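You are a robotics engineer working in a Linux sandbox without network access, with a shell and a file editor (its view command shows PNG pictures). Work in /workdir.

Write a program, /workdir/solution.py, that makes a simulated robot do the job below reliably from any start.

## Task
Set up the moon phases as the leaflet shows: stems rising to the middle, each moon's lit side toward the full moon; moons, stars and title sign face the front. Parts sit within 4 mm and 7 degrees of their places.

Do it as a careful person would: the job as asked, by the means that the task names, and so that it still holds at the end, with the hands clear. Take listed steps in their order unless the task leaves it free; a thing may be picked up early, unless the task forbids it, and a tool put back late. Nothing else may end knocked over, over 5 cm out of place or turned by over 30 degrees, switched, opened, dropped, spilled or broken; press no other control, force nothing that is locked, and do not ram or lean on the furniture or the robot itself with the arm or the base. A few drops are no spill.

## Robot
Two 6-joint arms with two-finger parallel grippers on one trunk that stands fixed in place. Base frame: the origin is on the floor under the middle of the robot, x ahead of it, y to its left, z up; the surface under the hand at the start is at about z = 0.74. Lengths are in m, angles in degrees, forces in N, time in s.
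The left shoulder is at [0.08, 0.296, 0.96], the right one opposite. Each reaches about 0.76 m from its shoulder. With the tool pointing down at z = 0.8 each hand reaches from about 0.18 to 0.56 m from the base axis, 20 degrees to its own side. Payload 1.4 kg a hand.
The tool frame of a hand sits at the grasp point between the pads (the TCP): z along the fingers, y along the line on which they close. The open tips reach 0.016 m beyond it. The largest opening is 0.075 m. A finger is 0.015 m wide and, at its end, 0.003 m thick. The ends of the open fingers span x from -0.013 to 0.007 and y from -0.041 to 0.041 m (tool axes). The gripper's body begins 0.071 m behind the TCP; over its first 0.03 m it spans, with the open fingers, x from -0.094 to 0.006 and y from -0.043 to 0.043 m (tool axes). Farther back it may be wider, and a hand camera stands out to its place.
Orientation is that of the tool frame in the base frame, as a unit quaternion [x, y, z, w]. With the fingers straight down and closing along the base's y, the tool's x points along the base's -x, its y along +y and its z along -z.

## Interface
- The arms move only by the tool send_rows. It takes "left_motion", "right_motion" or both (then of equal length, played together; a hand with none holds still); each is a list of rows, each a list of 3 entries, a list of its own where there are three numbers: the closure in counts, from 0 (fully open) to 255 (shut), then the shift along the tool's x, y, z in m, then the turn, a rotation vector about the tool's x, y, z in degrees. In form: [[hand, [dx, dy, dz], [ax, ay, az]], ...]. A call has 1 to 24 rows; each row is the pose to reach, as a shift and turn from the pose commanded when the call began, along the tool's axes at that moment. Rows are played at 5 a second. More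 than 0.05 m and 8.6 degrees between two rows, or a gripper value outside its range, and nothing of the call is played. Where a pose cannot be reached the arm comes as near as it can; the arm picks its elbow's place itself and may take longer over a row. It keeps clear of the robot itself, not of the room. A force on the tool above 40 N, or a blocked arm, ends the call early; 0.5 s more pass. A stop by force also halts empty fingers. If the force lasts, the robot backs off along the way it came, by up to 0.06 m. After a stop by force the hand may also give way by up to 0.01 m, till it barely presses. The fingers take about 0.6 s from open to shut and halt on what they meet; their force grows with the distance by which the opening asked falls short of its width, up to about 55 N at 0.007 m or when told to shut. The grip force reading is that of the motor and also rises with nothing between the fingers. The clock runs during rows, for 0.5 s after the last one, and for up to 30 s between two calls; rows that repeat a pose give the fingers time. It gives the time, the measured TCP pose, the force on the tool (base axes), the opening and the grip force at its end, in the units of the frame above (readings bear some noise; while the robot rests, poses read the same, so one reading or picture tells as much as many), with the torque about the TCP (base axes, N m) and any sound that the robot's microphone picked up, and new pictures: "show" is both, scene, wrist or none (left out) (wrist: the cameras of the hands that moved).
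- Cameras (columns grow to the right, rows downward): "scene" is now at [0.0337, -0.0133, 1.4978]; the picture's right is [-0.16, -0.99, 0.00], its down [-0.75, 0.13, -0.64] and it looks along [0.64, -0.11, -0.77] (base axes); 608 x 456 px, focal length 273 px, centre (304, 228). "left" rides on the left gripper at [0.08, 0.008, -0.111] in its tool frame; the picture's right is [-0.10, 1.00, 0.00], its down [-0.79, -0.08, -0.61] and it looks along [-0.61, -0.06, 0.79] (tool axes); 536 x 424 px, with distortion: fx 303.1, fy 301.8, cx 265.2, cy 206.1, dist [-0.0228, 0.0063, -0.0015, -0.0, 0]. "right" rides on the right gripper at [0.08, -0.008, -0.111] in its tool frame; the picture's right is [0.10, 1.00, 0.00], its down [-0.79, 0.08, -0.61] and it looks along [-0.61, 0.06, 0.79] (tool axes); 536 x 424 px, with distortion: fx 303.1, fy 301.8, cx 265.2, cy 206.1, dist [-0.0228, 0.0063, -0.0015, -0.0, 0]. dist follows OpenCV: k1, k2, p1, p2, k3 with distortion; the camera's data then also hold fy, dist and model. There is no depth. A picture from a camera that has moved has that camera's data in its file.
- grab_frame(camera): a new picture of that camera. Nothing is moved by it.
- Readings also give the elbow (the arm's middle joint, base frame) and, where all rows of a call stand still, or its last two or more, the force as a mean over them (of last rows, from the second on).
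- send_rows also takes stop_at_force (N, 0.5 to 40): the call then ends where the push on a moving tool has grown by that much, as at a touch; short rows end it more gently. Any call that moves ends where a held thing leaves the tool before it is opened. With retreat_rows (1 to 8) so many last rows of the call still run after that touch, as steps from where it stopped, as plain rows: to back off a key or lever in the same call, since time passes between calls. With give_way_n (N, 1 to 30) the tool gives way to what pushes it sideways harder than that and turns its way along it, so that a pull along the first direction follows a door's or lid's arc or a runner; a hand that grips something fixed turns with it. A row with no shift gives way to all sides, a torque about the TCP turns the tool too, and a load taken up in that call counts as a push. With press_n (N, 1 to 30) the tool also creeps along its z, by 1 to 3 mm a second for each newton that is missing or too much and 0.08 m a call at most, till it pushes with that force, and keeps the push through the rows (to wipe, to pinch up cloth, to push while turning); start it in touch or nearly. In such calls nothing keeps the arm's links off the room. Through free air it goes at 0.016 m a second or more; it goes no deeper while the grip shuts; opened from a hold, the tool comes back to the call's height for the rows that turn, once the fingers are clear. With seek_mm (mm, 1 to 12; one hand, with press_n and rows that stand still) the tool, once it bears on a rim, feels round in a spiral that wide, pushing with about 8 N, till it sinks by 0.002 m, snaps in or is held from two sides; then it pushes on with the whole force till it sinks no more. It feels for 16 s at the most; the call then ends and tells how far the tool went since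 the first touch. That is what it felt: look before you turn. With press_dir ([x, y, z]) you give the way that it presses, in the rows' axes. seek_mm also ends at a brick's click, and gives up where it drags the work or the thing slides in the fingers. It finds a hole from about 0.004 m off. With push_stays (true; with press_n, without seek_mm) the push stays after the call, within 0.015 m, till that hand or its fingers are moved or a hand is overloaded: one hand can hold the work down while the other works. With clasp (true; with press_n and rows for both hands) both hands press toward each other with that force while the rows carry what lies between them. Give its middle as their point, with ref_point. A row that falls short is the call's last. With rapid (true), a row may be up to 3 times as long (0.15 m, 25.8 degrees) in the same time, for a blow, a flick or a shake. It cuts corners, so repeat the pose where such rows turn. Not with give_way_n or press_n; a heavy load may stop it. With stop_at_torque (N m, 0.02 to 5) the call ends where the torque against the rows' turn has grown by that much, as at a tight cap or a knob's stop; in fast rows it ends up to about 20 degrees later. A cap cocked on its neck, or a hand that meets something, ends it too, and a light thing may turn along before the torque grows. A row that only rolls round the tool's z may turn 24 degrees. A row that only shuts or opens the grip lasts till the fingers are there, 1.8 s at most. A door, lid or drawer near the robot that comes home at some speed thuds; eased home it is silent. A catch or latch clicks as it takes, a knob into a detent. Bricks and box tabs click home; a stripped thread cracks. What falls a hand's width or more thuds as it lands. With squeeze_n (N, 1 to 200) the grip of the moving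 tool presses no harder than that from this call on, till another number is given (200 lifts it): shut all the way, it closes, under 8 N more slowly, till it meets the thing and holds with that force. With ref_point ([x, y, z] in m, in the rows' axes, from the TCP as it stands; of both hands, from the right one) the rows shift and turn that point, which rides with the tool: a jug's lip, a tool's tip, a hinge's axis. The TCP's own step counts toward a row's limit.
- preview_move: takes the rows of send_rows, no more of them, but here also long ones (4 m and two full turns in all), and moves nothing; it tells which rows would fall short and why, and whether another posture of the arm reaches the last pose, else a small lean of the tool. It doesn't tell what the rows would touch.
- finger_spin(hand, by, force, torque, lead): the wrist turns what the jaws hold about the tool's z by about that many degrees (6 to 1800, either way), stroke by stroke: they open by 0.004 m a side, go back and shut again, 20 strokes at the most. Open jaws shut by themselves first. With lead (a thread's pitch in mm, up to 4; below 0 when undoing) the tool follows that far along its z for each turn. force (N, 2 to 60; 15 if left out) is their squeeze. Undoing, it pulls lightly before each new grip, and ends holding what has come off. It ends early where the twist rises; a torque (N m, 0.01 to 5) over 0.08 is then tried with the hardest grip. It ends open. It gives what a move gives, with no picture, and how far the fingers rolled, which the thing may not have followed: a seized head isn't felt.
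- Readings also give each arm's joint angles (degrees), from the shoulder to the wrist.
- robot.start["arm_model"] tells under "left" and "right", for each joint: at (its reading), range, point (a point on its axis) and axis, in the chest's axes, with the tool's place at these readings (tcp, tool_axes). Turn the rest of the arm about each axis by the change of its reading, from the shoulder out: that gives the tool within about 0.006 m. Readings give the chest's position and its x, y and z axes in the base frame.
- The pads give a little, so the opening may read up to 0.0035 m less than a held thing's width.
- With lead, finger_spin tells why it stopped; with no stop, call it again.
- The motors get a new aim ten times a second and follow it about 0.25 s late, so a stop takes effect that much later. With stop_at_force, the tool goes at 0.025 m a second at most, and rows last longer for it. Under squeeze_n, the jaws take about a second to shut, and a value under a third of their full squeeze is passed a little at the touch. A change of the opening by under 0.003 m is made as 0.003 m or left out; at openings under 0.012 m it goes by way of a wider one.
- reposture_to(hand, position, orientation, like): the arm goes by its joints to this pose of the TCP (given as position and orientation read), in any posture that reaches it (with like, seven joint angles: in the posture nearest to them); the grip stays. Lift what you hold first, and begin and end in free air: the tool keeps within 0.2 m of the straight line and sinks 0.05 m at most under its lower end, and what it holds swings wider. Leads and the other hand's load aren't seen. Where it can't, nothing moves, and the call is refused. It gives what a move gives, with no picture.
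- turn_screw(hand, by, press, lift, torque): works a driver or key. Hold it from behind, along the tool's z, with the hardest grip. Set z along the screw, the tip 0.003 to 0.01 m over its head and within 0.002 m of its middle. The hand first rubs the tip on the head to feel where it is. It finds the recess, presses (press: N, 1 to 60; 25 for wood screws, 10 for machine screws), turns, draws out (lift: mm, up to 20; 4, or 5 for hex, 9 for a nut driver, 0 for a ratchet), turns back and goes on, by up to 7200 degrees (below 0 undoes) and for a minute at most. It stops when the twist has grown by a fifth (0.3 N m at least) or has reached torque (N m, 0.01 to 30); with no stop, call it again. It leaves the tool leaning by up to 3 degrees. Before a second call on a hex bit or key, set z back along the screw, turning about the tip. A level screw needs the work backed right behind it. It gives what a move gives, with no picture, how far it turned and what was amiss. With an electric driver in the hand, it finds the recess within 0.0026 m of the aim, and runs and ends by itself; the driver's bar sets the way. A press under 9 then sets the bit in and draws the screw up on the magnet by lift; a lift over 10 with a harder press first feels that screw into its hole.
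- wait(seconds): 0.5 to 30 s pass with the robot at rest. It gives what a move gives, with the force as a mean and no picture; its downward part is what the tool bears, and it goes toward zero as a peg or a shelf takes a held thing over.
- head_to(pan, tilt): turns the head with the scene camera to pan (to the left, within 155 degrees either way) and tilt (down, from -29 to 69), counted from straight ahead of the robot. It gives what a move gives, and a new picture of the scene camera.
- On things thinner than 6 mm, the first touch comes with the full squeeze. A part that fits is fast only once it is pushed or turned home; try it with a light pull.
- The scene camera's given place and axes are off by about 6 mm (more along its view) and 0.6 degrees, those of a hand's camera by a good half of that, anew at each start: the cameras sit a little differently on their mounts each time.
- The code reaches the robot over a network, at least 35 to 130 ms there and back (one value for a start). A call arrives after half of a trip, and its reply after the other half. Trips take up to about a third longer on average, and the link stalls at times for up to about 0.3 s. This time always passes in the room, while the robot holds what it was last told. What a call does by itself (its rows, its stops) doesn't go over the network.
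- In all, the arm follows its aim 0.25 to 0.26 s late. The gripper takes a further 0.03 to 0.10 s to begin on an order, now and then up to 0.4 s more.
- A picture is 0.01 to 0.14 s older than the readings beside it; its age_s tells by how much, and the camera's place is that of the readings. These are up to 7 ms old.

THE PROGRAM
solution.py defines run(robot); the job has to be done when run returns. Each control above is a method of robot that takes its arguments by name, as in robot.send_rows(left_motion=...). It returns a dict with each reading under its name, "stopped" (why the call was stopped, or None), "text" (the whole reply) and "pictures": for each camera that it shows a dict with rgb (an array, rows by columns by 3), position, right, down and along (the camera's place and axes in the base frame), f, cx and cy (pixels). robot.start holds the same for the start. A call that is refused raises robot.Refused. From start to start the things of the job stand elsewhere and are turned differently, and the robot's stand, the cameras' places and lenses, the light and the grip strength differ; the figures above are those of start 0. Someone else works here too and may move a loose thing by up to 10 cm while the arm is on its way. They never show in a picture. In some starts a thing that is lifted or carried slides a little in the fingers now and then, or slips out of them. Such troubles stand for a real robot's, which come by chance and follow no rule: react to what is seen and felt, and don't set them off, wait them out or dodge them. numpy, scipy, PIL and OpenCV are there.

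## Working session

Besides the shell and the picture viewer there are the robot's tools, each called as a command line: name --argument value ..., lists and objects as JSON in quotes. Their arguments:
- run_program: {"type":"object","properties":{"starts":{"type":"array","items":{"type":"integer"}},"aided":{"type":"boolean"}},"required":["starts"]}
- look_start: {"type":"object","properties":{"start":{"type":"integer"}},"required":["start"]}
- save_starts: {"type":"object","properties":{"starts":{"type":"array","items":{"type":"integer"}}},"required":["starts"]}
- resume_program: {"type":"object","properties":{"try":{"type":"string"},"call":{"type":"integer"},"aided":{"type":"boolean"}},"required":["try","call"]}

Start 0 reads:
clock: 0.0
left_position: [0.3189, 0.2347, 1.0006]
left_orientation: [0.0, 1.0, 0.002, 0.003]
left_ft_force: [-0.1, 0.6, 0.5]
left_moment: [0.02, -0.02, -0.02]
left_finger_gap: 0.075
left_finger_force: 0.2
left_joint angles: [12.3, 8.1, 0.0, 91.1, 80.5, 90.2, 12.3]
left_elbow: [0.1161, 0.2879, 1.221]
right_position: [0.2843, -0.4287, 0.9622]
right_orientation: [0.002, 1.0, -0.007, 0.0]
right_ft_force: [0.3, 0.0, -0.2]
right_moment: [-0.03, -0.03, 0.02]
right_finger_gap: 0.075
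right_finger_force: 0.1
right_joint angles: [-25.3, 5.4, 0.0, 103.0, 71.3, 90.7, -25.1]
right_elbow: [0.1, -0.3191, 1.2229]
chest position: [0.0001, -0.0002, 0.9601]
chest axes: [[1.0, 0.0, 0.0], [0.0, 1.0, 0.0], [0.0, 0.0, 1.0]]
head pan, tilt: [-9.5, 49.9]
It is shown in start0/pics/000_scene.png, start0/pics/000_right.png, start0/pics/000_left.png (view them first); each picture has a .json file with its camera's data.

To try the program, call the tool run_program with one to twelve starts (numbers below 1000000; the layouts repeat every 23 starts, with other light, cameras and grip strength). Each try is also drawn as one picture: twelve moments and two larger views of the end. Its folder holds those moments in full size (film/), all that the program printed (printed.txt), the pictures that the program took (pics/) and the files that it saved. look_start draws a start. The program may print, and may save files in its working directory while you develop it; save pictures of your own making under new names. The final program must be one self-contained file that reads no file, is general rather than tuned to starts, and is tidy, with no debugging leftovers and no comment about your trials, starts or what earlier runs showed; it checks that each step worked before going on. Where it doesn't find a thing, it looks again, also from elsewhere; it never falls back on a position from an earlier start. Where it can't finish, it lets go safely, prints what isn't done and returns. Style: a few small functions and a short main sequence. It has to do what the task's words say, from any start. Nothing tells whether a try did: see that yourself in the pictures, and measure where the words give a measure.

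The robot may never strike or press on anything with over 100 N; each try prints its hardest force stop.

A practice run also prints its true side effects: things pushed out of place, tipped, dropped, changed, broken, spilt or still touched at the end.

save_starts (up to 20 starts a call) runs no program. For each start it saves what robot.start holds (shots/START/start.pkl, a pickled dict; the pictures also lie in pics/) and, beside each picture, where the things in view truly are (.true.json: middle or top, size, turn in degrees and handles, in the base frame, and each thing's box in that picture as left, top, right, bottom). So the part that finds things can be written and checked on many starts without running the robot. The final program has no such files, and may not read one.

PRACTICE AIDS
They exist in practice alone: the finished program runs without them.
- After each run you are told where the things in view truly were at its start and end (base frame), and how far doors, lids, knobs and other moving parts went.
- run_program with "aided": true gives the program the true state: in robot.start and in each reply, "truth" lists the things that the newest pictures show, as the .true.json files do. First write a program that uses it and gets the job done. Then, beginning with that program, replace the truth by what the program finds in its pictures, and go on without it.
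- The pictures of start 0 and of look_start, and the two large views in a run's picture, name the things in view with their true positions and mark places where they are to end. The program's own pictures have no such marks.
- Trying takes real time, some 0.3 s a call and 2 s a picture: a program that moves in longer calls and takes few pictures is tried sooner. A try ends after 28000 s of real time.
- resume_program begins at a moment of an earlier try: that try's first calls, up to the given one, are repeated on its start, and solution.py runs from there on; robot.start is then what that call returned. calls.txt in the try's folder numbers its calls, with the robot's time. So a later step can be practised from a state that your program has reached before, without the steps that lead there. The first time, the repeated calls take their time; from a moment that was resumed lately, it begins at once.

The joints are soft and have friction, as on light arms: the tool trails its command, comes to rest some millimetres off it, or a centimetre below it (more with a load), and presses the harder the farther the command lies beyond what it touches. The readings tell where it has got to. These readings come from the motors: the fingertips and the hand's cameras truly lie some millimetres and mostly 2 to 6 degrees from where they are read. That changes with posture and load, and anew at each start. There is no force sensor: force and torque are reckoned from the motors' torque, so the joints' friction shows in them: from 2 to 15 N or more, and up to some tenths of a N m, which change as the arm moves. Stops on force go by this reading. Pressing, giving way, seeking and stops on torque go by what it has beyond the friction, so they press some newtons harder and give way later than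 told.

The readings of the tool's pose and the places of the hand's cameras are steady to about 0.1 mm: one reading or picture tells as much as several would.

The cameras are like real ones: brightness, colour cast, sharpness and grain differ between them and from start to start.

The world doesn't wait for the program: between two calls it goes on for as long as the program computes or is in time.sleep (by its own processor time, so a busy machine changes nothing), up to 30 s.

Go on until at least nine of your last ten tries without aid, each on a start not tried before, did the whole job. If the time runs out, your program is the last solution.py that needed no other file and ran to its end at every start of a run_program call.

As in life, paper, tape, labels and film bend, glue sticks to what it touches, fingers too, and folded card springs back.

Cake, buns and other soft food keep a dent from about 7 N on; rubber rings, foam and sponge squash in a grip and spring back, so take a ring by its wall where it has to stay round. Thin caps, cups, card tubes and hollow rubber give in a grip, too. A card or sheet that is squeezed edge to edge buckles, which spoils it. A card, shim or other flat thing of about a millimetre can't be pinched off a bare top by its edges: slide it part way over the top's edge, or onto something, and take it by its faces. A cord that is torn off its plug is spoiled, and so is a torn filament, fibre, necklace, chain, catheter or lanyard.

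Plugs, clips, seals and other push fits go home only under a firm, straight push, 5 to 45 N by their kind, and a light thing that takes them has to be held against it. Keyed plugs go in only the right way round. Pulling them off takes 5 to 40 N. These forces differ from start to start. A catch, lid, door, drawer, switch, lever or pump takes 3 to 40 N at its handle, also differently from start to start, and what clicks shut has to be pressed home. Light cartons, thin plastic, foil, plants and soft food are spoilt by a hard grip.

```bash
cd /workdir; ls -laR . | head -50; cat start0/pics/*.json; nproc; python3 -c "import cv2, scipy, numpy; print(cv2.__version__, scipy.__version__, numpy.__version__)"; pip list 2>/dev/null
```

```text
.:
total 16
drwxr-xr-x  4 agent agent 4096 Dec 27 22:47 .
drwxr-xr-x 22 root  root  4096 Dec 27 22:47 ..
drwxr-xr-x  2 agent agent 4096 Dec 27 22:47 pics
drwxr-xr-x  3 agent agent 4096 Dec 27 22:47 start0

./pics:
total 8
drwxr-xr-x 2 agent agent 4096 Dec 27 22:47 .
drwxr-xr-x 4 agent agent 4096 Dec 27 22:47 ..

./start0:
total 12
drwxr-xr-x 3 agent agent 4096 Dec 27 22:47 .
drwxr-xr-x 4 agent agent 4096 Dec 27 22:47 ..
drwxr-xr-x 2 agent agent 4096 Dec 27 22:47 pics

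./start0/pics:
total 1036
drwxr-xr-x 2 agent agent   4096 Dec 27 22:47 .
drwxr-xr-x 3 agent agent   4096 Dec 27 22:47 ..
-rw-r--r-- 1 agent agent    274 Jan  1  1970 000_left.json
-rw-r--r-- 1 agent agent 301160 Jan  1  1970 000_left.png
-rw-r--r-- 1 agent agent    276 Jan  1  1970 000_right.json
-rw-r--r-- 1 agent agent 299424 Jan  1  1970 000_right.png
-rw-r--r-- 1 agent agent    200 Jan  1  1970 000_scene.json
-rw-r--r-- 1 agent agent 431146 Jan  1  1970 000_scene.png
{"position": [0.238, 0.2427, 1.1116], "right": [0.0988, 0.9951, 0.0036], "down": [0.7855, -0.0802, 0.6137], "along": [0.611, -0.0579, -0.7895], "f": 303.1, "cx": 265.2, "cy": 206.1, "fy": 301.8, "dist": [-0.0228, 0.0063, -0.0015, -0.0, 0], "model": "radial", "age_s": 0.038}{"position": [0.2041, -0.4347, 1.0731], "right": [-0.0935, 0.9955, -0.013], "down": [0.7885, 0.0821, 0.6095], "along": [0.6078, 0.0467, -0.7927], "f": 303.1, "cx": 265.2, "cy": 206.1, "fy": 301.8, "dist": [-0.0228, 0.0063, -0.0015, -0.0, 0], "model": "radial", "age_s": 0.046}{"position": [0.0337, -0.0133, 1.4978], "right": [-0.1645, -0.9864, 0.0], "down": [-0.7547, 0.1258, -0.6439], "along": [0.6351, -0.1059, -0.7651], "f": 273.3, "cx": 304.0, "cy": 228.0, "age_s": 0.028}2
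4.12.0 1.16.1 2.3.5
```

View /workdir/start0/pics/000_scene.png

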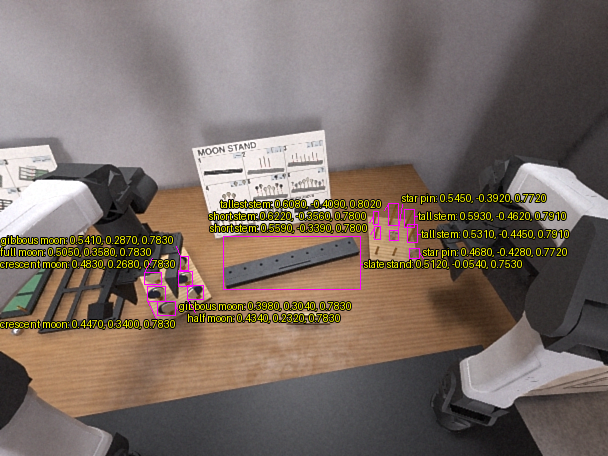

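View /workdir/start0/pics/000_right.png

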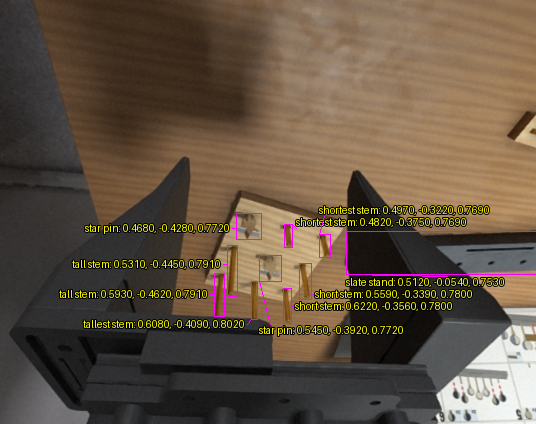

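View /workdir/start0/pics/000_left.png

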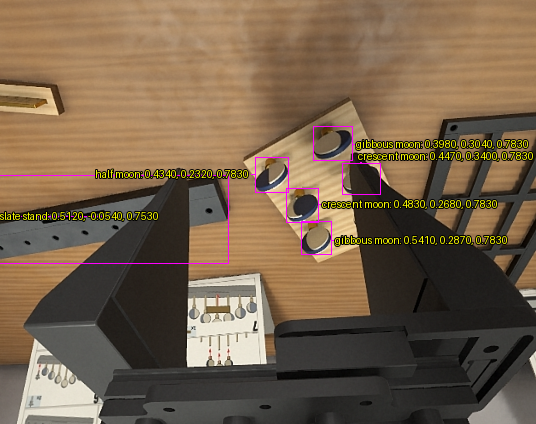

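save_starts --starts '[0,1,2,3,4,5,6,7,8,9,10,11]'

```text
shots/0: start.pkl, pics/000_scene.true.json, pics/000_right.true.json, pics/000_left.true.json
shots/1: start.pkl, pics/000_scene.true.json, pics/000_right.true.json, pics/000_left.true.json
shots/2: start.pkl, pics/000_scene.true.json, pics/000_right.true.json, pics/000_left.true.json
shots/3: start.pkl, pics/000_scene.true.json, pics/000_right.true.json, pics/000_left.true.json
shots/4: start.pkl, pics/000_scene.true.json, pics/000_right.true.json, pics/000_left.true.json
shots/5: start.pkl, pics/000_scene.true.json, pics/000_right.true.json, pics/000_left.true.json
shots/6: start.pkl, pics/000_scene.true.json, pics/000_right.true.json, pics/000_left.true.json
shots/7: start.pkl, pics/000_scene.true.json, pics/000_right.true.json, pics/000_left.true.json
shots/8: start.pkl, pics/000_scene.true.json, pics/000_right.true.json, pics/000_left.true.json
shots/9: start.pkl, pics/000_scene.true.json, pics/000_right.true.json, pics/000_left.true.json
shots/10: start.pkl, pics/000_scene.true.json, pics/000_right.true.json, pics/000_left.true.json
shots/11: start.pkl, pics/000_scene.true.json, pics/000_right.true.json, pics/000_left.true.json
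```

look_start --start 1

```text
clock: 0.0
left_position: [0.2183, 0.5041, 1.0205]
left_orientation: [-0.001, 1.0, 0.007, 0.0]
left_ft_force: [0.0, -1.0, -0.5]
left_moment: [0.0, -0.03, 0.03]
left_finger_gap: 0.0751
left_finger_force: 0.1
left_joint angles: [-44.9, 3.4, 0.0, 91.8, 84.2, 90.6, -44.8]
left_elbow: [0.0851, 0.3251, 1.2241]
right_position: [0.2951, -0.4132, 0.9629]
right_orientation: [0.002, 1.0, -0.005, -0.003]
right_ft_force: [0.2, -0.3, -0.4]
right_moment: [-0.04, 0.0, 0.0]
right_finger_gap: 0.0751
right_finger_force: 0.1
right_joint angles: [-21.7, 6.6, 0.0, 101.5, 72.0, 90.7, -21.6]
right_elbow: [0.1069, -0.319, 1.222]
chest position: [-0.0, -0.0, 0.96]
chest axes: [[1.0, 0.0, 0.0], [0.0, 1.0, 0.0], [0.0, 0.0, 1.0]]
head pan, tilt: [-0.5, 56.1]
pictures: runs/002_start1/pics/000_scene.png, runs/002_start1/pics/000_right.png, runs/002_start1/pics/000_left.png
```

```bash
cd /workdir; ls -R shots/0; cat shots/0/pics/000_scene.true.json; echo; python3 -c "
import pickle
d=pickle.load(open('shots/0/start.pkl','rb'))
for k,v in d.items():
    if k!='pictures': print(k, v)
print({k:{a:(b if a!='rgb' else b.shape) for a,b in v.items()} for k,v in d['pictures'].items()})
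"
```

```text
shots/0:
pics
start.pkl

shots/0/pics:
000_left.json
000_left.png
000_left.true.json
000_right.json
000_right.png
000_right.true.json
000_scene.json
000_scene.png
000_scene.true.json
{"time_s": 0.0, "things": [{"name": "slate stand", "centre": [0.512, -0.054, 0.753], "size": [0.43, 0.064, 0.026], "yaw": -82.0, "tilt": 0, "foot_top_z": [0.74, 0.766], "box": [223, 236, 360, 289]}, {"name": "shortest stem", "centre": [0.482, -0.375, 0.769], "size": [0.008, 0.008, 0.05], "yaw": 75.0, "tilt": 0, "foot_top_z": [0.744, 0.794]}, {"name": "crescent moon", "centre": [0.483, 0.268, 0.783], "size": [0.044, 0.014, 0.059], "yaw": -63.0, "tilt": 0, "foot_top_z": [0.754, 0.813], "box": [178, 271, 192, 286]}, {"name": "short stem", "centre": [0.559, -0.339, 0.78], "size": [0.008, 0.008, 0.072], "yaw": 75.0, "tilt": 0, "foot_top_z": [0.744, 0.816], "box": [374, 226, 380, 239]}, {"name": "tall stem", "centre": [0.593, -0.462, 0.791], "size": [0.008, 0.008, 0.094], "yaw": 75.0, "tilt": 0, "foot_top_z": [0.744, 0.838], "box": [404, 209, 414, 227]}, {"name": "gibbous moon", "centre": [0.398, 0.304, 0.783], "size": [0.044, 0.014, 0.059], "yaw": -63.0, "tilt": 0, "foot_top_z": [0.754, 0.813], "box": [157, 301, 175, 315]}, {"name": "tallest stem", "centre": [0.608, -0.409, 0.802], "size": [0.008, 0.008, 0.116], "yaw": 75.0, "tilt": 0, "foot_top_z": [0.744, 0.86], "box": [388, 203, 398, 225]}, {"name": "full moon", "centre": [0.505, 0.358, 0.783], "size": [0.044, 0.014, 0.059], "yaw": -63.0, "tilt": 0, "foot_top_z": [0.754, 0.813], "box": [144, 272, 161, 284]}, {"name": "tall stem", "centre": [0.531, -0.445, 0.791], "size": [0.008, 0.008, 0.094], "yaw": 75.0, "tilt": 0, "foot_top_z": [0.744, 0.838], "box": [407, 224, 417, 242]}, {"name": "gibbous moon", "centre": [0.541, 0.287, 0.783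], "size": [0.044, 0.014, 0.059], "yaw": 117.0, "tilt": 0, "foot_top_z": [0.754, 0.813], "box": [180, 256, 188, 270]}, {"name": "short stem", "centre": [0.622, -0.356, 0.78], "size": [0.008, 0.008, 0.072], "yaw": 75.0, "tilt": 0, "foot_top_z": [0.744, 0.816], "box": [373, 211, 378, 224]}, {"name": "half moon", "centre": [0.434, 0.232, 0.783], "size": [0.044, 0.014, 0.059], "yaw": 117.0, "tilt": 0, "foot_top_z": [0.754, 0.813], "box": [187, 285, 203, 299]}, {"name": "shortest stem", "centre": [0.497, -0.322, 0.769], "size": [0.008, 0.008, 0.05], "yaw": 75.0, "tilt": 0, "foot_top_z": [0.744, 0.794]}, {"name": "crescent moon", "centre": [0.447, 0.34, 0.783], "size": [0.044, 0.014, 0.059], "yaw": -63.0, "tilt": 0, "foot_top_z": [0.754, 0.813], "box": [147, 286, 165, 301]}, {"name": "star pin", "centre": [0.468, -0.428, 0.772], "size": [0.03, 0.008, 0.056], "yaw": -105.0, "tilt": 0, "foot_top_z": [0.744, 0.8], "box": [409, 248, 419, 258]}, {"name": "star pin", "centre": [0.545, -0.392, 0.772], "size": [0.03, 0.008, 0.056], "yaw": -105.0, "tilt": 0, "foot_top_z": [0.744, 0.8], "box": [389, 230, 398, 240]}]}
stopped None
text clock: 0.0
left_position: [0.3189, 0.2347, 1.0006]
left_orientation: [0.0, 1.0, 0.002, 0.003]
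left_ft_force: [-0.1, 0.6, 0.5]
left_moment: [0.02, -0.02, -0.02]
left_finger_gap: 0.075
left_finger_force: 0.2
left_joint angles: [12.3, 8.1, 0.0, 91.1, 80.5, 90.2, 12.3]
left_elbow: [0.1161, 0.2879, 1.221]
right_position: [0.2843, -0.4287, 0.9622]
right_orientation: [0.002, 1.0, -0.007, 0.0]
right_ft_force: [0.3, 0.0, -0.2]
right_moment: [-0.03, -0.03, 0.02]
right_finger_gap: 0.075
right_finger_force: 0.1
right_joint angles: [-25.3, 5.4, 0.0, 103.0, 71.3, 90.7, -25.1]
right_elbow: [0.1, -0.3191, 1.2229]
chest position: [0.0001, -0.0002, 0.9601]
chest axes: [[1.0, 0.0, 0.0], [0.0, 1.0, 0.0], [0.0, 0.0, 1.0]]
head pan, tilt: [-9.5, 49.9]
clock 0.0
left_position [0.3189, 0.2347, 1.0006]
left_orientation [0.0, 1.0, 0.002, 0.003]
left_ft_force [-0.1, 0.6, 0.5]
left_moment [0.02, -0.02, -0.02]
left_finger_gap 0.075
left_finger_force 0.2
left_joint angles [12.3, 8.1, 0.0, 91.1, 80.5, 90.2, 12.3]
left_elbow [0.1161, 0.2879, 1.221]
right_position [0.2843, -0.4287, 0.9622]
right_orientation [0.002, 1.0, -0.007, 0.0]
right_ft_force [0.3, 0.0, -0.2]
right_moment [-0.03, -0.03, 0.02]
right_finger_gap 0.075
right_finger_force 0.1
right_joint angles [-25.3, 5.4, 0.0, 103.0, 71.3, 90.7, -25.1]
right_elbow [0.1, -0.3191, 1.2229]
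chest position [0.0001, -0.0002, 0.9601]
chest axes [[1.0, 0.0, 0.0], [0.0, 1.0, 0.0], [0.0, 0.0, 1.0]]
head pan, tilt [-9.5, 49.9]
arm_model {'left': {'at': [12.32, 8.12, 0.0, 91.13, 80.51, 90.25, 12.31], 'range': [[-148.0, 173.0], [-88.0, 118.0], [0.0, 0.0], [2.0, 175.0], [-88.0, 88.0], [2.0, 178.0], [-118.0, 118.0]], 'point': [[0.06, 0.3, -0.0409], [0.0795, 0.2957, 0.0], [0.0795, 0.2957, 0.0], [0.116, 0.2878, 0.2614], [0.3617, 0.2341, 0.2812], [0.4006, 0.2256, 0.2073], [0.3621, 0.2342, 0.1719]], 'axis': [[0.0, 0.0, -1.0], [0.2133, 0.977, 0.0], [0.0, 0.0, 0.0], [0.2133, 0.977, 0.0], [0.2133, 0.977, 0.0], [0.977, -0.2133, 0.0041], [-0.005, -0.0033, 1.0]], 'slides': [False, False, False, False, False, False, False], 'tcp': [0.3188, 0.2346, 0.0407], 'tool_axes': [[-1.0, 0.0001, -0.005], [0.0001, 1.0, 0.0033], [0.005, 0.0033, -1.0]]}, 'right': {'at': [-25.28, 5.37, 0.0, 102.99, 71.28, 90.69, -25.13], 'range': [[-148.0, 173.0], [-88.0, 118.0], [0.0, 0.0], [2.0, 175.0], [-88.0, 88.0], [2.0, 178.0], [-118.0, 118.0]], 'point': [[0.06, -0.3, -0.0409], [0.0781, -0.3085, 0.0], [0.0781, -0.3085, 0.0], [0.1005, -0.3191, 0.2628], [0.3278, -0.4265, 0.2426], [0.3639, -0.4435, 0.1688], [0.3282, -0.4272, 0.1333]], 'axis': [[0.0, 0.0, 1.0], [0.4271, 0.9042, 0.0], [0.0, 0.0, 0.0], [0.4271, 0.9042, 0.0], [0.4271, 0.9042, 0.0], [-0.9042, 0.4271, -0.0062], [0.0005, -0.0136, -0.9999]], 'slides': [False, False, False, False, False, False, False], 'tcp': [0.2843, -0.4288, 0.0023], 'tool_axes': [[-1.0, 0.0027, -0.0005], [0.0027, 0.9999, -0.0136], [0.0005, -0.0136, -0.9999]]}}
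{'scene': {'position': array([ 0.0337, -0.0133,  1.4978]), 'right': array([-0.1645, -0.9864,  0.    ]), 'down': array([-0.7547,  0.1258, -0.6439]), 'along': array([ 0.6351, -0.1059, -0.7651]), 'f': 273.3, 'cx': 304.0, 'cy': 228.0, 'age_s': 0.028, 'rgb': (456, 608, 3)}, 'right': {'position': array([ 0.2041, -0.4347,  1.0731]), 'right': array([-0.0935,  0.9955, -0.013 ]), 'down': array([0.7885, 0.0821, 0.6095]), 'along': array([ 0.6078,  0.0467, -0.7927]), 'f': 303.1, 'cx': 265.2, 'cy': 206.1, 'fy': 301.8, 'dist': array([-0.0228,  0.0063, -0.0015, -0.    ,  0.    ]), 'model': 'radial', 'age_s': 0.046, 'rgb': (424, 536, 3)}, 'left': {'position': array([0.238 , 0.2427, 1.1116]), 'right': array([0.0988, 0.9951, 0.0036]), 'down': array([ 0.7855, -0.0802,  0.6137]), 'along': array([ 0.611 , -0.0579, -0.7895]), 'f': 303.1, 'cx': 265.2, 'cy': 206.1, 'fy': 301.8, 'dist': array([-0.0228,  0.0063, -0.0015, -0.    ,  0.    ]), 'model': 'radial', 'age_s': 0.038, 'rgb': (424, 536, 3)}}
```

View /workdir/runs/002_start1/pics/000_scene.png

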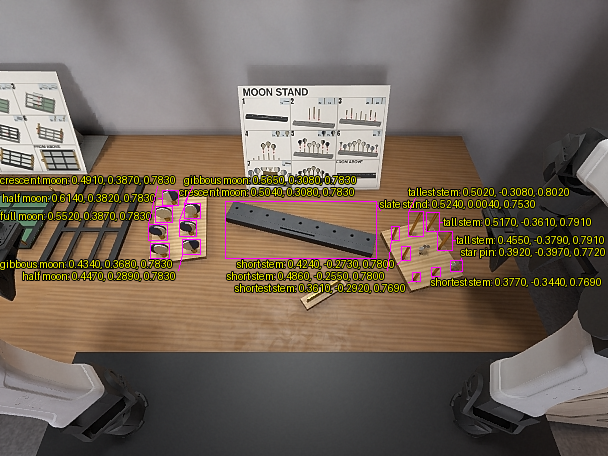

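save_starts --starts '[12,13,14,15,16,17,18,19,20,21,22]'

```text
shots/12: start.pkl, pics/000_scene.true.json, pics/000_right.true.json, pics/000_left.true.json
shots/13: start.pkl, pics/000_scene.true.json, pics/000_right.true.json, pics/000_left.true.json
shots/14: start.pkl, pics/000_scene.true.json, pics/000_right.true.json, pics/000_left.true.json
shots/15: start.pkl, pics/000_scene.true.json, pics/000_right.true.json, pics/000_left.true.json
shots/16: start.pkl, pics/000_scene.true.json, pics/000_right.true.json, pics/000_left.true.json
shots/17: start.pkl, pics/000_scene.true.json, pics/000_right.true.json, pics/000_left.true.json
shots/18: start.pkl, pics/000_scene.true.json, pics/000_right.true.json, pics/000_left.true.json
shots/19: start.pkl, pics/000_scene.true.json, pics/000_right.true.json, pics/000_left.true.json
shots/20: start.pkl, pics/000_scene.true.json, pics/000_right.true.json, pics/000_left.true.json
shots/21: start.pkl, pics/000_scene.true.json, pics/000_right.true.json, pics/000_left.true.json
shots/22: start.pkl, pics/000_scene.true.json, pics/000_right.true.json, pics/000_left.true.json
```

```bash
cd /workdir; mkdir -p dev v; cat > dev/mont.py <<'E'
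import sys, cv2, numpy as np
def mont(ims, cols, scale=1):
    h=max(i.shape[0] for i in ims); w=max(i.shape[1] for i in ims)
    rows=(len(ims)+cols-1)//cols
    M=np.zeros((rows*h,cols*w,3),np.uint8)
    for k,i in enumerate(ims):
        M[k//cols*h:k//cols*h+i.shape[0],k%cols*w:k%cols*w+i.shape[1]]=i
    if scale!=1: M=cv2.resize(M,None,fx=scale,fy=scale,interpolation=cv2.INTER_CUBIC if scale>1 else cv2.INTER_AREA)
    return M
if __name__=='__main__':
    out=sys.argv[1]; cols=int(sys.argv[2]); sc=float(sys.argv[3])
    cv2.imwrite(out,mont([cv2.imread(f) for f in sys.argv[4:]],cols,sc))
E
python3 dev/mont.py v/a.png 3 1 shots/{0,1,2,3,4,5,6,7,8}/pics/000_scene.png
python3 - <<'E'
import json,glob
for s in range(12):
    T={}
    for c in ['scene','left','right']:
        for t in json.load(open(f'/workdir/shots/{s}/pics/000_{c}.true.json'))['things']:
            T[(t['name'],tuple(t['centre']))]=t
    print('---',s,len(T))
    for k in sorted(T):
        t=T[k]
        if s<3 or 'stem' not in k[0] and 'moon' not in k[0]: print({a:b for a,b in t.items() if a!='box'})
E
```

```text
--- 0 16
{'name': 'crescent moon', 'centre': [0.447, 0.34, 0.783], 'size': [0.044, 0.014, 0.059], 'yaw': -63.0, 'tilt': 0, 'foot_top_z': [0.754, 0.813]}
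{'name': 'crescent moon', 'centre': [0.483, 0.268, 0.783], 'size': [0.044, 0.014, 0.059], 'yaw': -63.0, 'tilt': 0, 'foot_top_z': [0.754, 0.813]}
{'name': 'full moon', 'centre': [0.505, 0.358, 0.783], 'size': [0.044, 0.014, 0.059], 'yaw': -63.0, 'tilt': 0, 'foot_top_z': [0.754, 0.813]}
{'name': 'gibbous moon', 'centre': [0.398, 0.304, 0.783], 'size': [0.044, 0.014, 0.059], 'yaw': -63.0, 'tilt': 0, 'foot_top_z': [0.754, 0.813]}
{'name': 'gibbous moon', 'centre': [0.541, 0.287, 0.783], 'size': [0.044, 0.014, 0.059], 'yaw': 117.0, 'tilt': 0, 'foot_top_z': [0.754, 0.813]}
{'name': 'half moon', 'centre': [0.434, 0.232, 0.783], 'size': [0.044, 0.014, 0.059], 'yaw': 117.0, 'tilt': 0, 'foot_top_z': [0.754, 0.813]}
{'name': 'short stem', 'centre': [0.559, -0.339, 0.78], 'size': [0.008, 0.008, 0.072], 'yaw': 75.0, 'tilt': 0, 'foot_top_z': [0.744, 0.816]}
{'name': 'short stem', 'centre': [0.622, -0.356, 0.78], 'size': [0.008, 0.008, 0.072], 'yaw': 75.0, 'tilt': 0, 'foot_top_z': [0.744, 0.816]}
{'name': 'shortest stem', 'centre': [0.482, -0.375, 0.769], 'size': [0.008, 0.008, 0.05], 'yaw': 75.0, 'tilt': 0, 'foot_top_z': [0.744, 0.794]}
{'name': 'shortest stem', 'centre': [0.497, -0.322, 0.769], 'size': [0.008, 0.008, 0.05], 'yaw': 75.0, 'tilt': 0, 'foot_top_z': [0.744, 0.794]}
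{'name': 'slate stand', 'centre': [0.512, -0.054, 0.753], 'size': [0.43, 0.064, 0.026], 'yaw': -82.0, 'tilt': 0, 'foot_top_z': [0.74, 0.766]}
{'name': 'star pin', 'centre': [0.468, -0.428, 0.772], 'size': [0.03, 0.008, 0.056], 'yaw': -105.0, 'tilt': 0, 'foot_top_z': [0.744, 0.8]}
{'name': 'star pin', 'centre': [0.545, -0.392, 0.772], 'size': [0.03, 0.008, 0.056], 'yaw': -105.0, 'tilt': 0, 'foot_top_z': [0.744, 0.8]}
{'name': 'tall stem', 'centre': [0.531, -0.445, 0.791], 'size': [0.008, 0.008, 0.094], 'yaw': 75.0, 'tilt': 0, 'foot_top_z': [0.744, 0.838]}
{'name': 'tall stem', 'centre': [0.593, -0.462, 0.791], 'size': [0.008, 0.008, 0.094], 'yaw': 75.0, 'tilt': 0, 'foot_top_z': [0.744, 0.838]}
{'name': 'tallest stem', 'centre': [0.608, -0.409, 0.802], 'size': [0.008, 0.008, 0.116], 'yaw': 75.0, 'tilt': 0, 'foot_top_z': [0.744, 0.86]}
--- 1 16
{'name': 'crescent moon', 'centre': [0.491, 0.387, 0.783], 'size': [0.044, 0.014, 0.059], 'yaw': -81.0, 'tilt': 0, 'foot_top_z': [0.754, 0.813]}
{'name': 'crescent moon', 'centre': [0.504, 0.308, 0.783], 'size': [0.044, 0.014, 0.059], 'yaw': -81.0, 'tilt': 0, 'foot_top_z': [0.754, 0.813]}
{'name': 'full moon', 'centre': [0.552, 0.387, 0.783], 'size': [0.044, 0.014, 0.059], 'yaw': -81.0, 'tilt': 0, 'foot_top_z': [0.754, 0.813]}
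{'name': 'gibbous moon', 'centre': [0.434, 0.368, 0.783], 'size': [0.044, 0.014, 0.059], 'yaw': -81.0, 'tilt': 0, 'foot_top_z': [0.754, 0.813]}
{'name': 'gibbous moon', 'centre': [0.565, 0.308, 0.783], 'size': [0.044, 0.014, 0.059], 'yaw': 99.0, 'tilt': 0, 'foot_top_z': [0.754, 0.813]}
{'name': 'half moon', 'centre': [0.447, 0.289, 0.783], 'size': [0.044, 0.014, 0.059], 'yaw': 99.0, 'tilt': 0, 'foot_top_z': [0.754, 0.813]}
{'name': 'half moon', 'centre': [0.614, 0.382, 0.783], 'size': [0.044, 0.014, 0.059], 'yaw': 99.0, 'tilt': 0, 'foot_top_z': [0.754, 0.813]}
{'name': 'short stem', 'centre': [0.424, -0.273, 0.78], 'size': [0.008, 0.008, 0.072], 'yaw': 106.0, 'tilt': 0, 'foot_top_z': [0.744, 0.816]}
{'name': 'short stem', 'centre': [0.486, -0.255, 0.78], 'size': [0.008, 0.008, 0.072], 'yaw': 106.0, 'tilt': 0, 'foot_top_z': [0.744, 0.816]}
{'name': 'shortest stem', 'centre': [0.361, -0.292, 0.769], 'size': [0.008, 0.008, 0.05], 'yaw': 106.0, 'tilt': 0, 'foot_top_z': [0.744, 0.794]}
{'name': 'shortest stem', 'centre': [0.377, -0.344, 0.769], 'size': [0.008, 0.008, 0.05], 'yaw': 106.0, 'tilt': 0, 'foot_top_z': [0.744, 0.794]}
{'name': 'slate stand', 'centre': [0.524, 0.004, 0.753], 'size': [0.43, 0.064, 0.026], 'yaw': -106.0, 'tilt': 0, 'foot_top_z': [0.74, 0.766]}
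{'name': 'star pin', 'centre': [0.392, -0.397, 0.772], 'size': [0.03, 0.008, 0.056], 'yaw': -74.0, 'tilt': 0, 'foot_top_z': [0.744, 0.8]}
{'name': 'tall stem', 'centre': [0.455, -0.379, 0.791], 'size': [0.008, 0.008, 0.094], 'yaw': 106.0, 'tilt': 0, 'foot_top_z': [0.744, 0.838]}
{'name': 'tall stem', 'centre': [0.517, -0.361, 0.791], 'size': [0.008, 0.008, 0.094], 'yaw': 106.0, 'tilt': 0, 'foot_top_z': [0.744, 0.838]}
{'name': 'tallest stem', 'centre': [0.502, -0.308, 0.802], 'size': [0.008, 0.008, 0.116], 'yaw': 106.0, 'tilt': 0, 'foot_top_z': [0.744, 0.86]}
--- 2 16
{'name': 'crescent moon', 'centre': [0.409, 0.252, 0.783], 'size': [0.044, 0.014, 0.059], 'yaw': -98.0, 'tilt': 0, 'foot_top_z': [0.754, 0.813]}
{'name': 'crescent moon', 'centre': [0.42, 0.331, 0.783], 'size': [0.044, 0.014, 0.059], 'yaw': -98.0, 'tilt': 0, 'foot_top_z': [0.754, 0.813]}
{'name': 'full moon', 'centre': [0.478, 0.313, 0.783], 'size': [0.044, 0.014, 0.059], 'yaw': -98.0, 'tilt': 0, 'foot_top_z': [0.754, 0.813]}
{'name': 'gibbous moon', 'centre': [0.359, 0.329, 0.783], 'size': [0.044, 0.014, 0.059], 'yaw': -98.0, 'tilt': 0, 'foot_top_z': [0.754, 0.813]}
{'name': 'gibbous moon', 'centre': [0.467, 0.234, 0.783], 'size': [0.044, 0.014, 0.059], 'yaw': 82.0, 'tilt': 0, 'foot_top_z': [0.754, 0.813]}
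{'name': 'half moon', 'centre': [0.348, 0.25, 0.783], 'size': [0.044, 0.014, 0.059], 'yaw': 82.0, 'tilt': 0, 'foot_top_z': [0.754, 0.813]}
{'name': 'half moon', 'centre': [0.535, 0.29, 0.783], 'size': [0.044, 0.014, 0.059], 'yaw': 82.0, 'tilt': 0, 'foot_top_z': [0.754, 0.813]}
{'name': 'short stem', 'centre': [0.436, -0.326, 0.78], 'size': [0.008, 0.008, 0.072], 'yaw': 95.0, 'tilt': 0, 'foot_top_z': [0.744, 0.816]}
{'name': 'short stem', 'centre': [0.501, -0.32, 0.78], 'size': [0.008, 0.008, 0.072], 'yaw': 95.0, 'tilt': 0, 'foot_top_z': [0.744, 0.816]}
{'name': 'shortest stem', 'centre': [0.372, -0.332, 0.769], 'size': [0.008, 0.008, 0.05], 'yaw': 95.0, 'tilt': 0, 'foot_top_z': [0.744, 0.794]}
{'name': 'shortest stem', 'centre': [0.377, -0.386, 0.769], 'size': [0.008, 0.008, 0.05], 'yaw': 95.0, 'tilt': 0, 'foot_top_z': [0.744, 0.794]}
{'name': 'slate stand', 'centre': [0.472, -0.044, 0.753], 'size': [0.43, 0.064, 0.026], 'yaw': -90.0, 'tilt': 0, 'foot_top_z': [0.74, 0.766]}
{'name': 'star pin', 'centre': [0.382, -0.441, 0.772], 'size': [0.03, 0.008, 0.056], 'yaw': -85.0, 'tilt': 0, 'foot_top_z': [0.744, 0.8]}
{'name': 'tall stem', 'centre': [0.446, -0.435, 0.791], 'size': [0.008, 0.008, 0.094], 'yaw': 95.0, 'tilt': 0, 'foot_top_z': [0.744, 0.838]}
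{'name': 'tall stem', 'centre': [0.511, -0.429, 0.791], 'size': [0.008, 0.008, 0.094], 'yaw': 95.0, 'tilt': 0, 'foot_top_z': [0.744, 0.838]}
{'name': 'tallest stem', 'centre': [0.506, -0.374, 0.802], 'size': [0.008, 0.008, 0.116], 'yaw': 95.0, 'tilt': 0, 'foot_top_z': [0.744, 0.86]}
--- 3 16
{'name': 'slate stand', 'centre': [0.558, -0.003, 0.753], 'size': [0.43, 0.064, 0.026], 'yaw': -78.0, 'tilt': 0, 'foot_top_z': [0.74, 0.766]}
{'name': 'star pin', 'centre': [0.515, -0.369, 0.772], 'size': [0.03, 0.008, 0.056], 'yaw': -119.0, 'tilt': 0, 'foot_top_z': [0.744, 0.8]}
--- 4 16
{'name': 'slate stand', 'centre': [0.475, 0.069, 0.753], 'size': [0.43, 0.064, 0.026], 'yaw': -88.0, 'tilt': 0, 'foot_top_z': [0.74, 0.766]}
{'name': 'star pin', 'centre': [0.484, -0.299, 0.772], 'size': [0.03, 0.008, 0.056], 'yaw': -95.0, 'tilt': 0, 'foot_top_z': [0.744, 0.8]}
{'name': 'star pin', 'centre': [0.554, -0.25, 0.772], 'size': [0.03, 0.008, 0.056], 'yaw': -95.0, 'tilt': 0, 'foot_top_z': [0.744, 0.8]}
--- 5 16
{'name': 'slate stand', 'centre': [0.398, 0.085, 0.753], 'size': [0.43, 0.064, 0.026], 'yaw': -17.0, 'tilt': 0, 'foot_top_z': [0.74, 0.766]}
{'name': 'star pin', 'centre': [0.443, -0.393, 0.772], 'size': [0.03, 0.008, 0.056], 'yaw': -115.0, 'tilt': 0, 'foot_top_z': [0.744, 0.8]}
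{'name': 'star pin', 'centre': [0.525, -0.371, 0.772], 'size': [0.03, 0.008, 0.056], 'yaw': -115.0, 'tilt': 0, 'foot_top_z': [0.744, 0.8]}
--- 6 16
{'name': 'slate stand', 'centre': [0.514, 0.024, 0.753], 'size': [0.43, 0.064, 0.026], 'yaw': -99.0, 'tilt': 0, 'foot_top_z': [0.74, 0.766]}
{'name': 'star pin', 'centre': [0.438, -0.4, 0.772], 'size': [0.03, 0.008, 0.056], 'yaw': -80.0, 'tilt': 0, 'foot_top_z': [0.744, 0.8]}
--- 7 16
{'name': 'slate stand', 'centre': [0.404, 0.044, 0.753], 'size': [0.43, 0.064, 0.026], 'yaw': -21.0, 'tilt': 0, 'foot_top_z': [0.74, 0.766]}
{'name': 'star pin', 'centre': [0.492, -0.472, 0.772], 'size': [0.03, 0.008, 0.056], 'yaw': -69.0, 'tilt': 0, 'foot_top_z': [0.744, 0.8]}
--- 8 16
{'name': 'slate stand', 'centre': [0.276, -0.151, 0.753], 'size': [0.43, 0.064, 0.026], 'yaw': 86.0, 'tilt': 0, 'foot_top_z': [0.74, 0.766]}
{'name': 'star pin', 'centre': [0.511, -0.418, 0.772], 'size': [0.03, 0.008, 0.056], 'yaw': -108.0, 'tilt': 0, 'foot_top_z': [0.744, 0.8]}
--- 9 16
{'name': 'slate stand', 'centre': [0.338, 0.187, 0.753], 'size': [0.43, 0.064, 0.026], 'yaw': -75.0, 'tilt': 0, 'foot_top_z': [0.74, 0.766]}
{'name': 'star pin', 'centre': [0.435, -0.413, 0.772], 'size': [0.03, 0.008, 0.056], 'yaw': -62.0, 'tilt': 0, 'foot_top_z': [0.744, 0.8]}
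--- 10 16
{'name': 'slate stand', 'centre': [0.492, -0.054, 0.753], 'size': [0.43, 0.064, 0.026], 'yaw': -95.0, 'tilt': 0, 'foot_top_z': [0.74, 0.766]}
{'name': 'star pin', 'centre': [0.41, -0.485, 0.772], 'size': [0.03, 0.008, 0.056], 'yaw': -69.0, 'tilt': 0, 'foot_top_z': [0.744, 0.8]}
--- 11 16
{'name': 'slate stand', 'centre': [0.481, -0.078, 0.753], 'size': [0.43, 0.064, 0.026], 'yaw': -85.0, 'tilt': 0, 'foot_top_z': [0.74, 0.766]}
{'name': 'star pin', 'centre': [0.394, -0.48, 0.772], 'size': [0.03, 0.008, 0.056], 'yaw': -88.0, 'tilt': 0, 'foot_top_z': [0.744, 0.8]}
```

View /workdir/v/a.png

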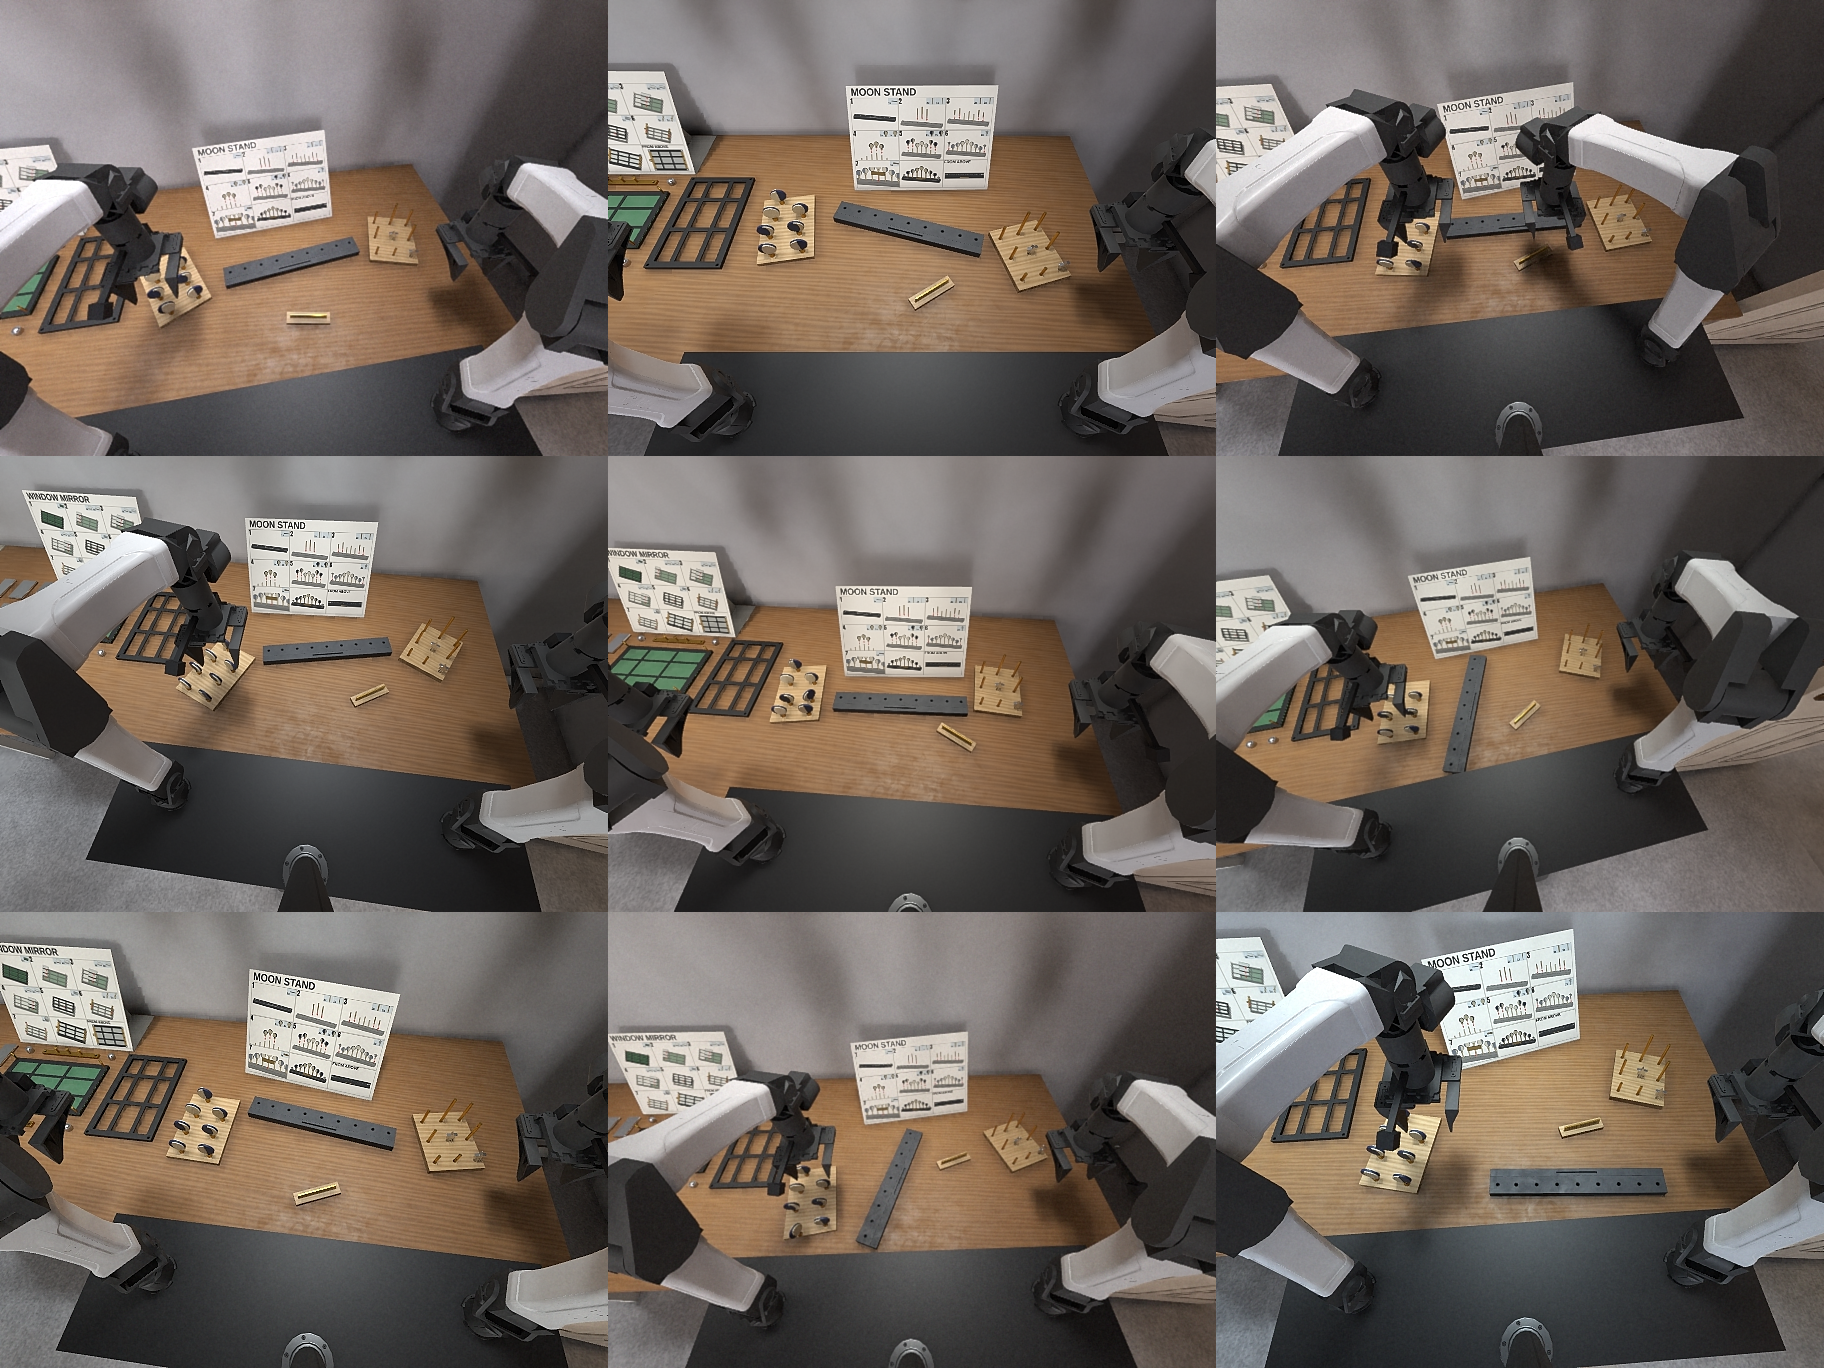

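```bash
cd /workdir; python3 dev/mont.py v/a.png 3 1 shots/{9,10,11,12,13,14,15,16,17}/pics/000_scene.png;  python3 dev/mont.py v/b.png 3 1 shots/{18,19,20,21,22}/pics/000_scene.png
python3 - <<'E'
import json,glob
for s in range(23):
    T={}
    for c in ['scene','left','right']:
        for t in json.load(open(f'/workdir/shots/{s}/pics/000_{c}.true.json'))['things']:
            T[(t['name'],tuple(t['centre']))]=t
    o=f'{s} {len(T)} '
    for n in ['slate stand','full moon','tallest stem']:
        for k in T:
            if k[0]==n: o+=f"{n} {k[1][:2]} {T[k]['yaw']} | "
    for k in T:
        if not any(w in k[0] for w in ['moon','stem','star','slate']): o+=str(T[k])
    print(o)
E
```

```text
0 16 slate stand (0.512, -0.054) -82.0 | full moon (0.505, 0.358) -63.0 | tallest stem (0.608, -0.409) 75.0 | 
1 16 slate stand (0.524, 0.004) -106.0 | full moon (0.552, 0.387) -81.0 | tallest stem (0.502, -0.308) 106.0 | 
2 16 slate stand (0.472, -0.044) -90.0 | full moon (0.478, 0.313) -98.0 | tallest stem (0.506, -0.374) 95.0 | 
3 16 slate stand (0.558, -0.003) -78.0 | full moon (0.474, 0.365) -113.0 | tallest stem (0.656, -0.385) 61.0 | 
4 16 slate stand (0.475, 0.069) -88.0 | full moon (0.525, 0.449) -82.0 | tallest stem (0.618, -0.256) 85.0 | 
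5 16 slate stand (0.398, 0.085) -17.0 | full moon (0.466, 0.327) -94.0 | tallest stem (0.584, -0.398) 65.0 | 
6 16 slate stand (0.514, 0.024) -99.0 | full moon (0.493, 0.391) -93.0 | tallest stem (0.556, -0.323) 100.0 | 
7 16 slate stand (0.404, 0.044) -21.0 | full moon (0.372, 0.342) -82.0 | tallest stem (0.595, -0.375) 111.0 | 
8 16 slate stand (0.276, -0.151) 86.0 | full moon (0.436, 0.321) -103.0 | tallest stem (0.651, -0.405) 72.0 | 
9 16 slate stand (0.338, 0.187) -75.0 | full moon (0.595, 0.36) -89.0 | tallest stem (0.523, -0.303) 118.0 | 
10 16 slate stand (0.492, -0.054) -95.0 | full moon (0.516, 0.333) -75.0 | tallest stem (0.511, -0.387) 111.0 | 
11 16 slate stand (0.481, -0.078) -85.0 | full moon (0.529, 0.304) -76.0 | tallest stem (0.522, -0.421) 92.0 | 
12 16 slate stand (0.565, -0.044) 89.0 | full moon (0.385, 0.334) -87.0 | tallest stem (0.489, -0.381) 100.0 | 
13 16 slate stand (0.236, -0.057) 106.0 | full moon (0.509, 0.361) -109.0 | tallest stem (0.519, -0.287) 115.0 | 
14 16 slate stand (0.512, 0.048) -76.0 | full moon (0.498, 0.448) -66.0 | tallest stem (0.467, -0.275) 96.0 | 
15 16 slate stand (0.522, -0.041) 103.0 | full moon (0.542, 0.334) -97.0 | tallest stem (0.558, -0.399) 87.0 | 
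16 16 slate stand (0.336, 0.068) 84.0 | full moon (0.558, 0.328) -57.0 | tallest stem (0.644, -0.357) 89.0 | 
17 16 slate stand (0.284, 0.096) -96.0 | full moon (0.498, 0.387) -90.0 | tallest stem (0.601, -0.332) 85.0 | 
18 16 slate stand (0.487, 0.054) -92.0 | full moon (0.566, 0.47) -100.0 | tallest stem (0.562, -0.316) 82.0 | 
19 16 slate stand (0.425, -0.031) 15.0 | full moon (0.481, 0.271) -100.0 | tallest stem (0.553, -0.398) 88.0 | 
20 16 slate stand (0.439, 0.105) 13.0 | full moon (0.54, 0.427) 7.0 | tallest stem (0.65, -0.278) 116.0 | {'name': 'title sign', 'centre': [0.487, -0.071, 0.76], 'size': [0.1, 0.004, 0.028], 'yaw': -114.0, 'tilt': 0, 'foot_top_z': [0.746, 0.774], 'box': [455, 197, 514, 233]}
21 16 slate stand (0.5, -0.028) -90.0 | full moon (0.537, 0.33) -121.0 | tallest stem (0.521, -0.375) 98.0 | 
22 16 slate stand (0.508, 0.054) -84.0 | tallest stem (0.532, -0.261) 99.0 | {'name': 'title sign', 'centre': [0.349, 0.028, 0.76], 'size': [0.1, 0.004, 0.028], 'yaw': -87.0, 'tilt': 0, 'foot_top_z': [0.746, 0.774]}
```

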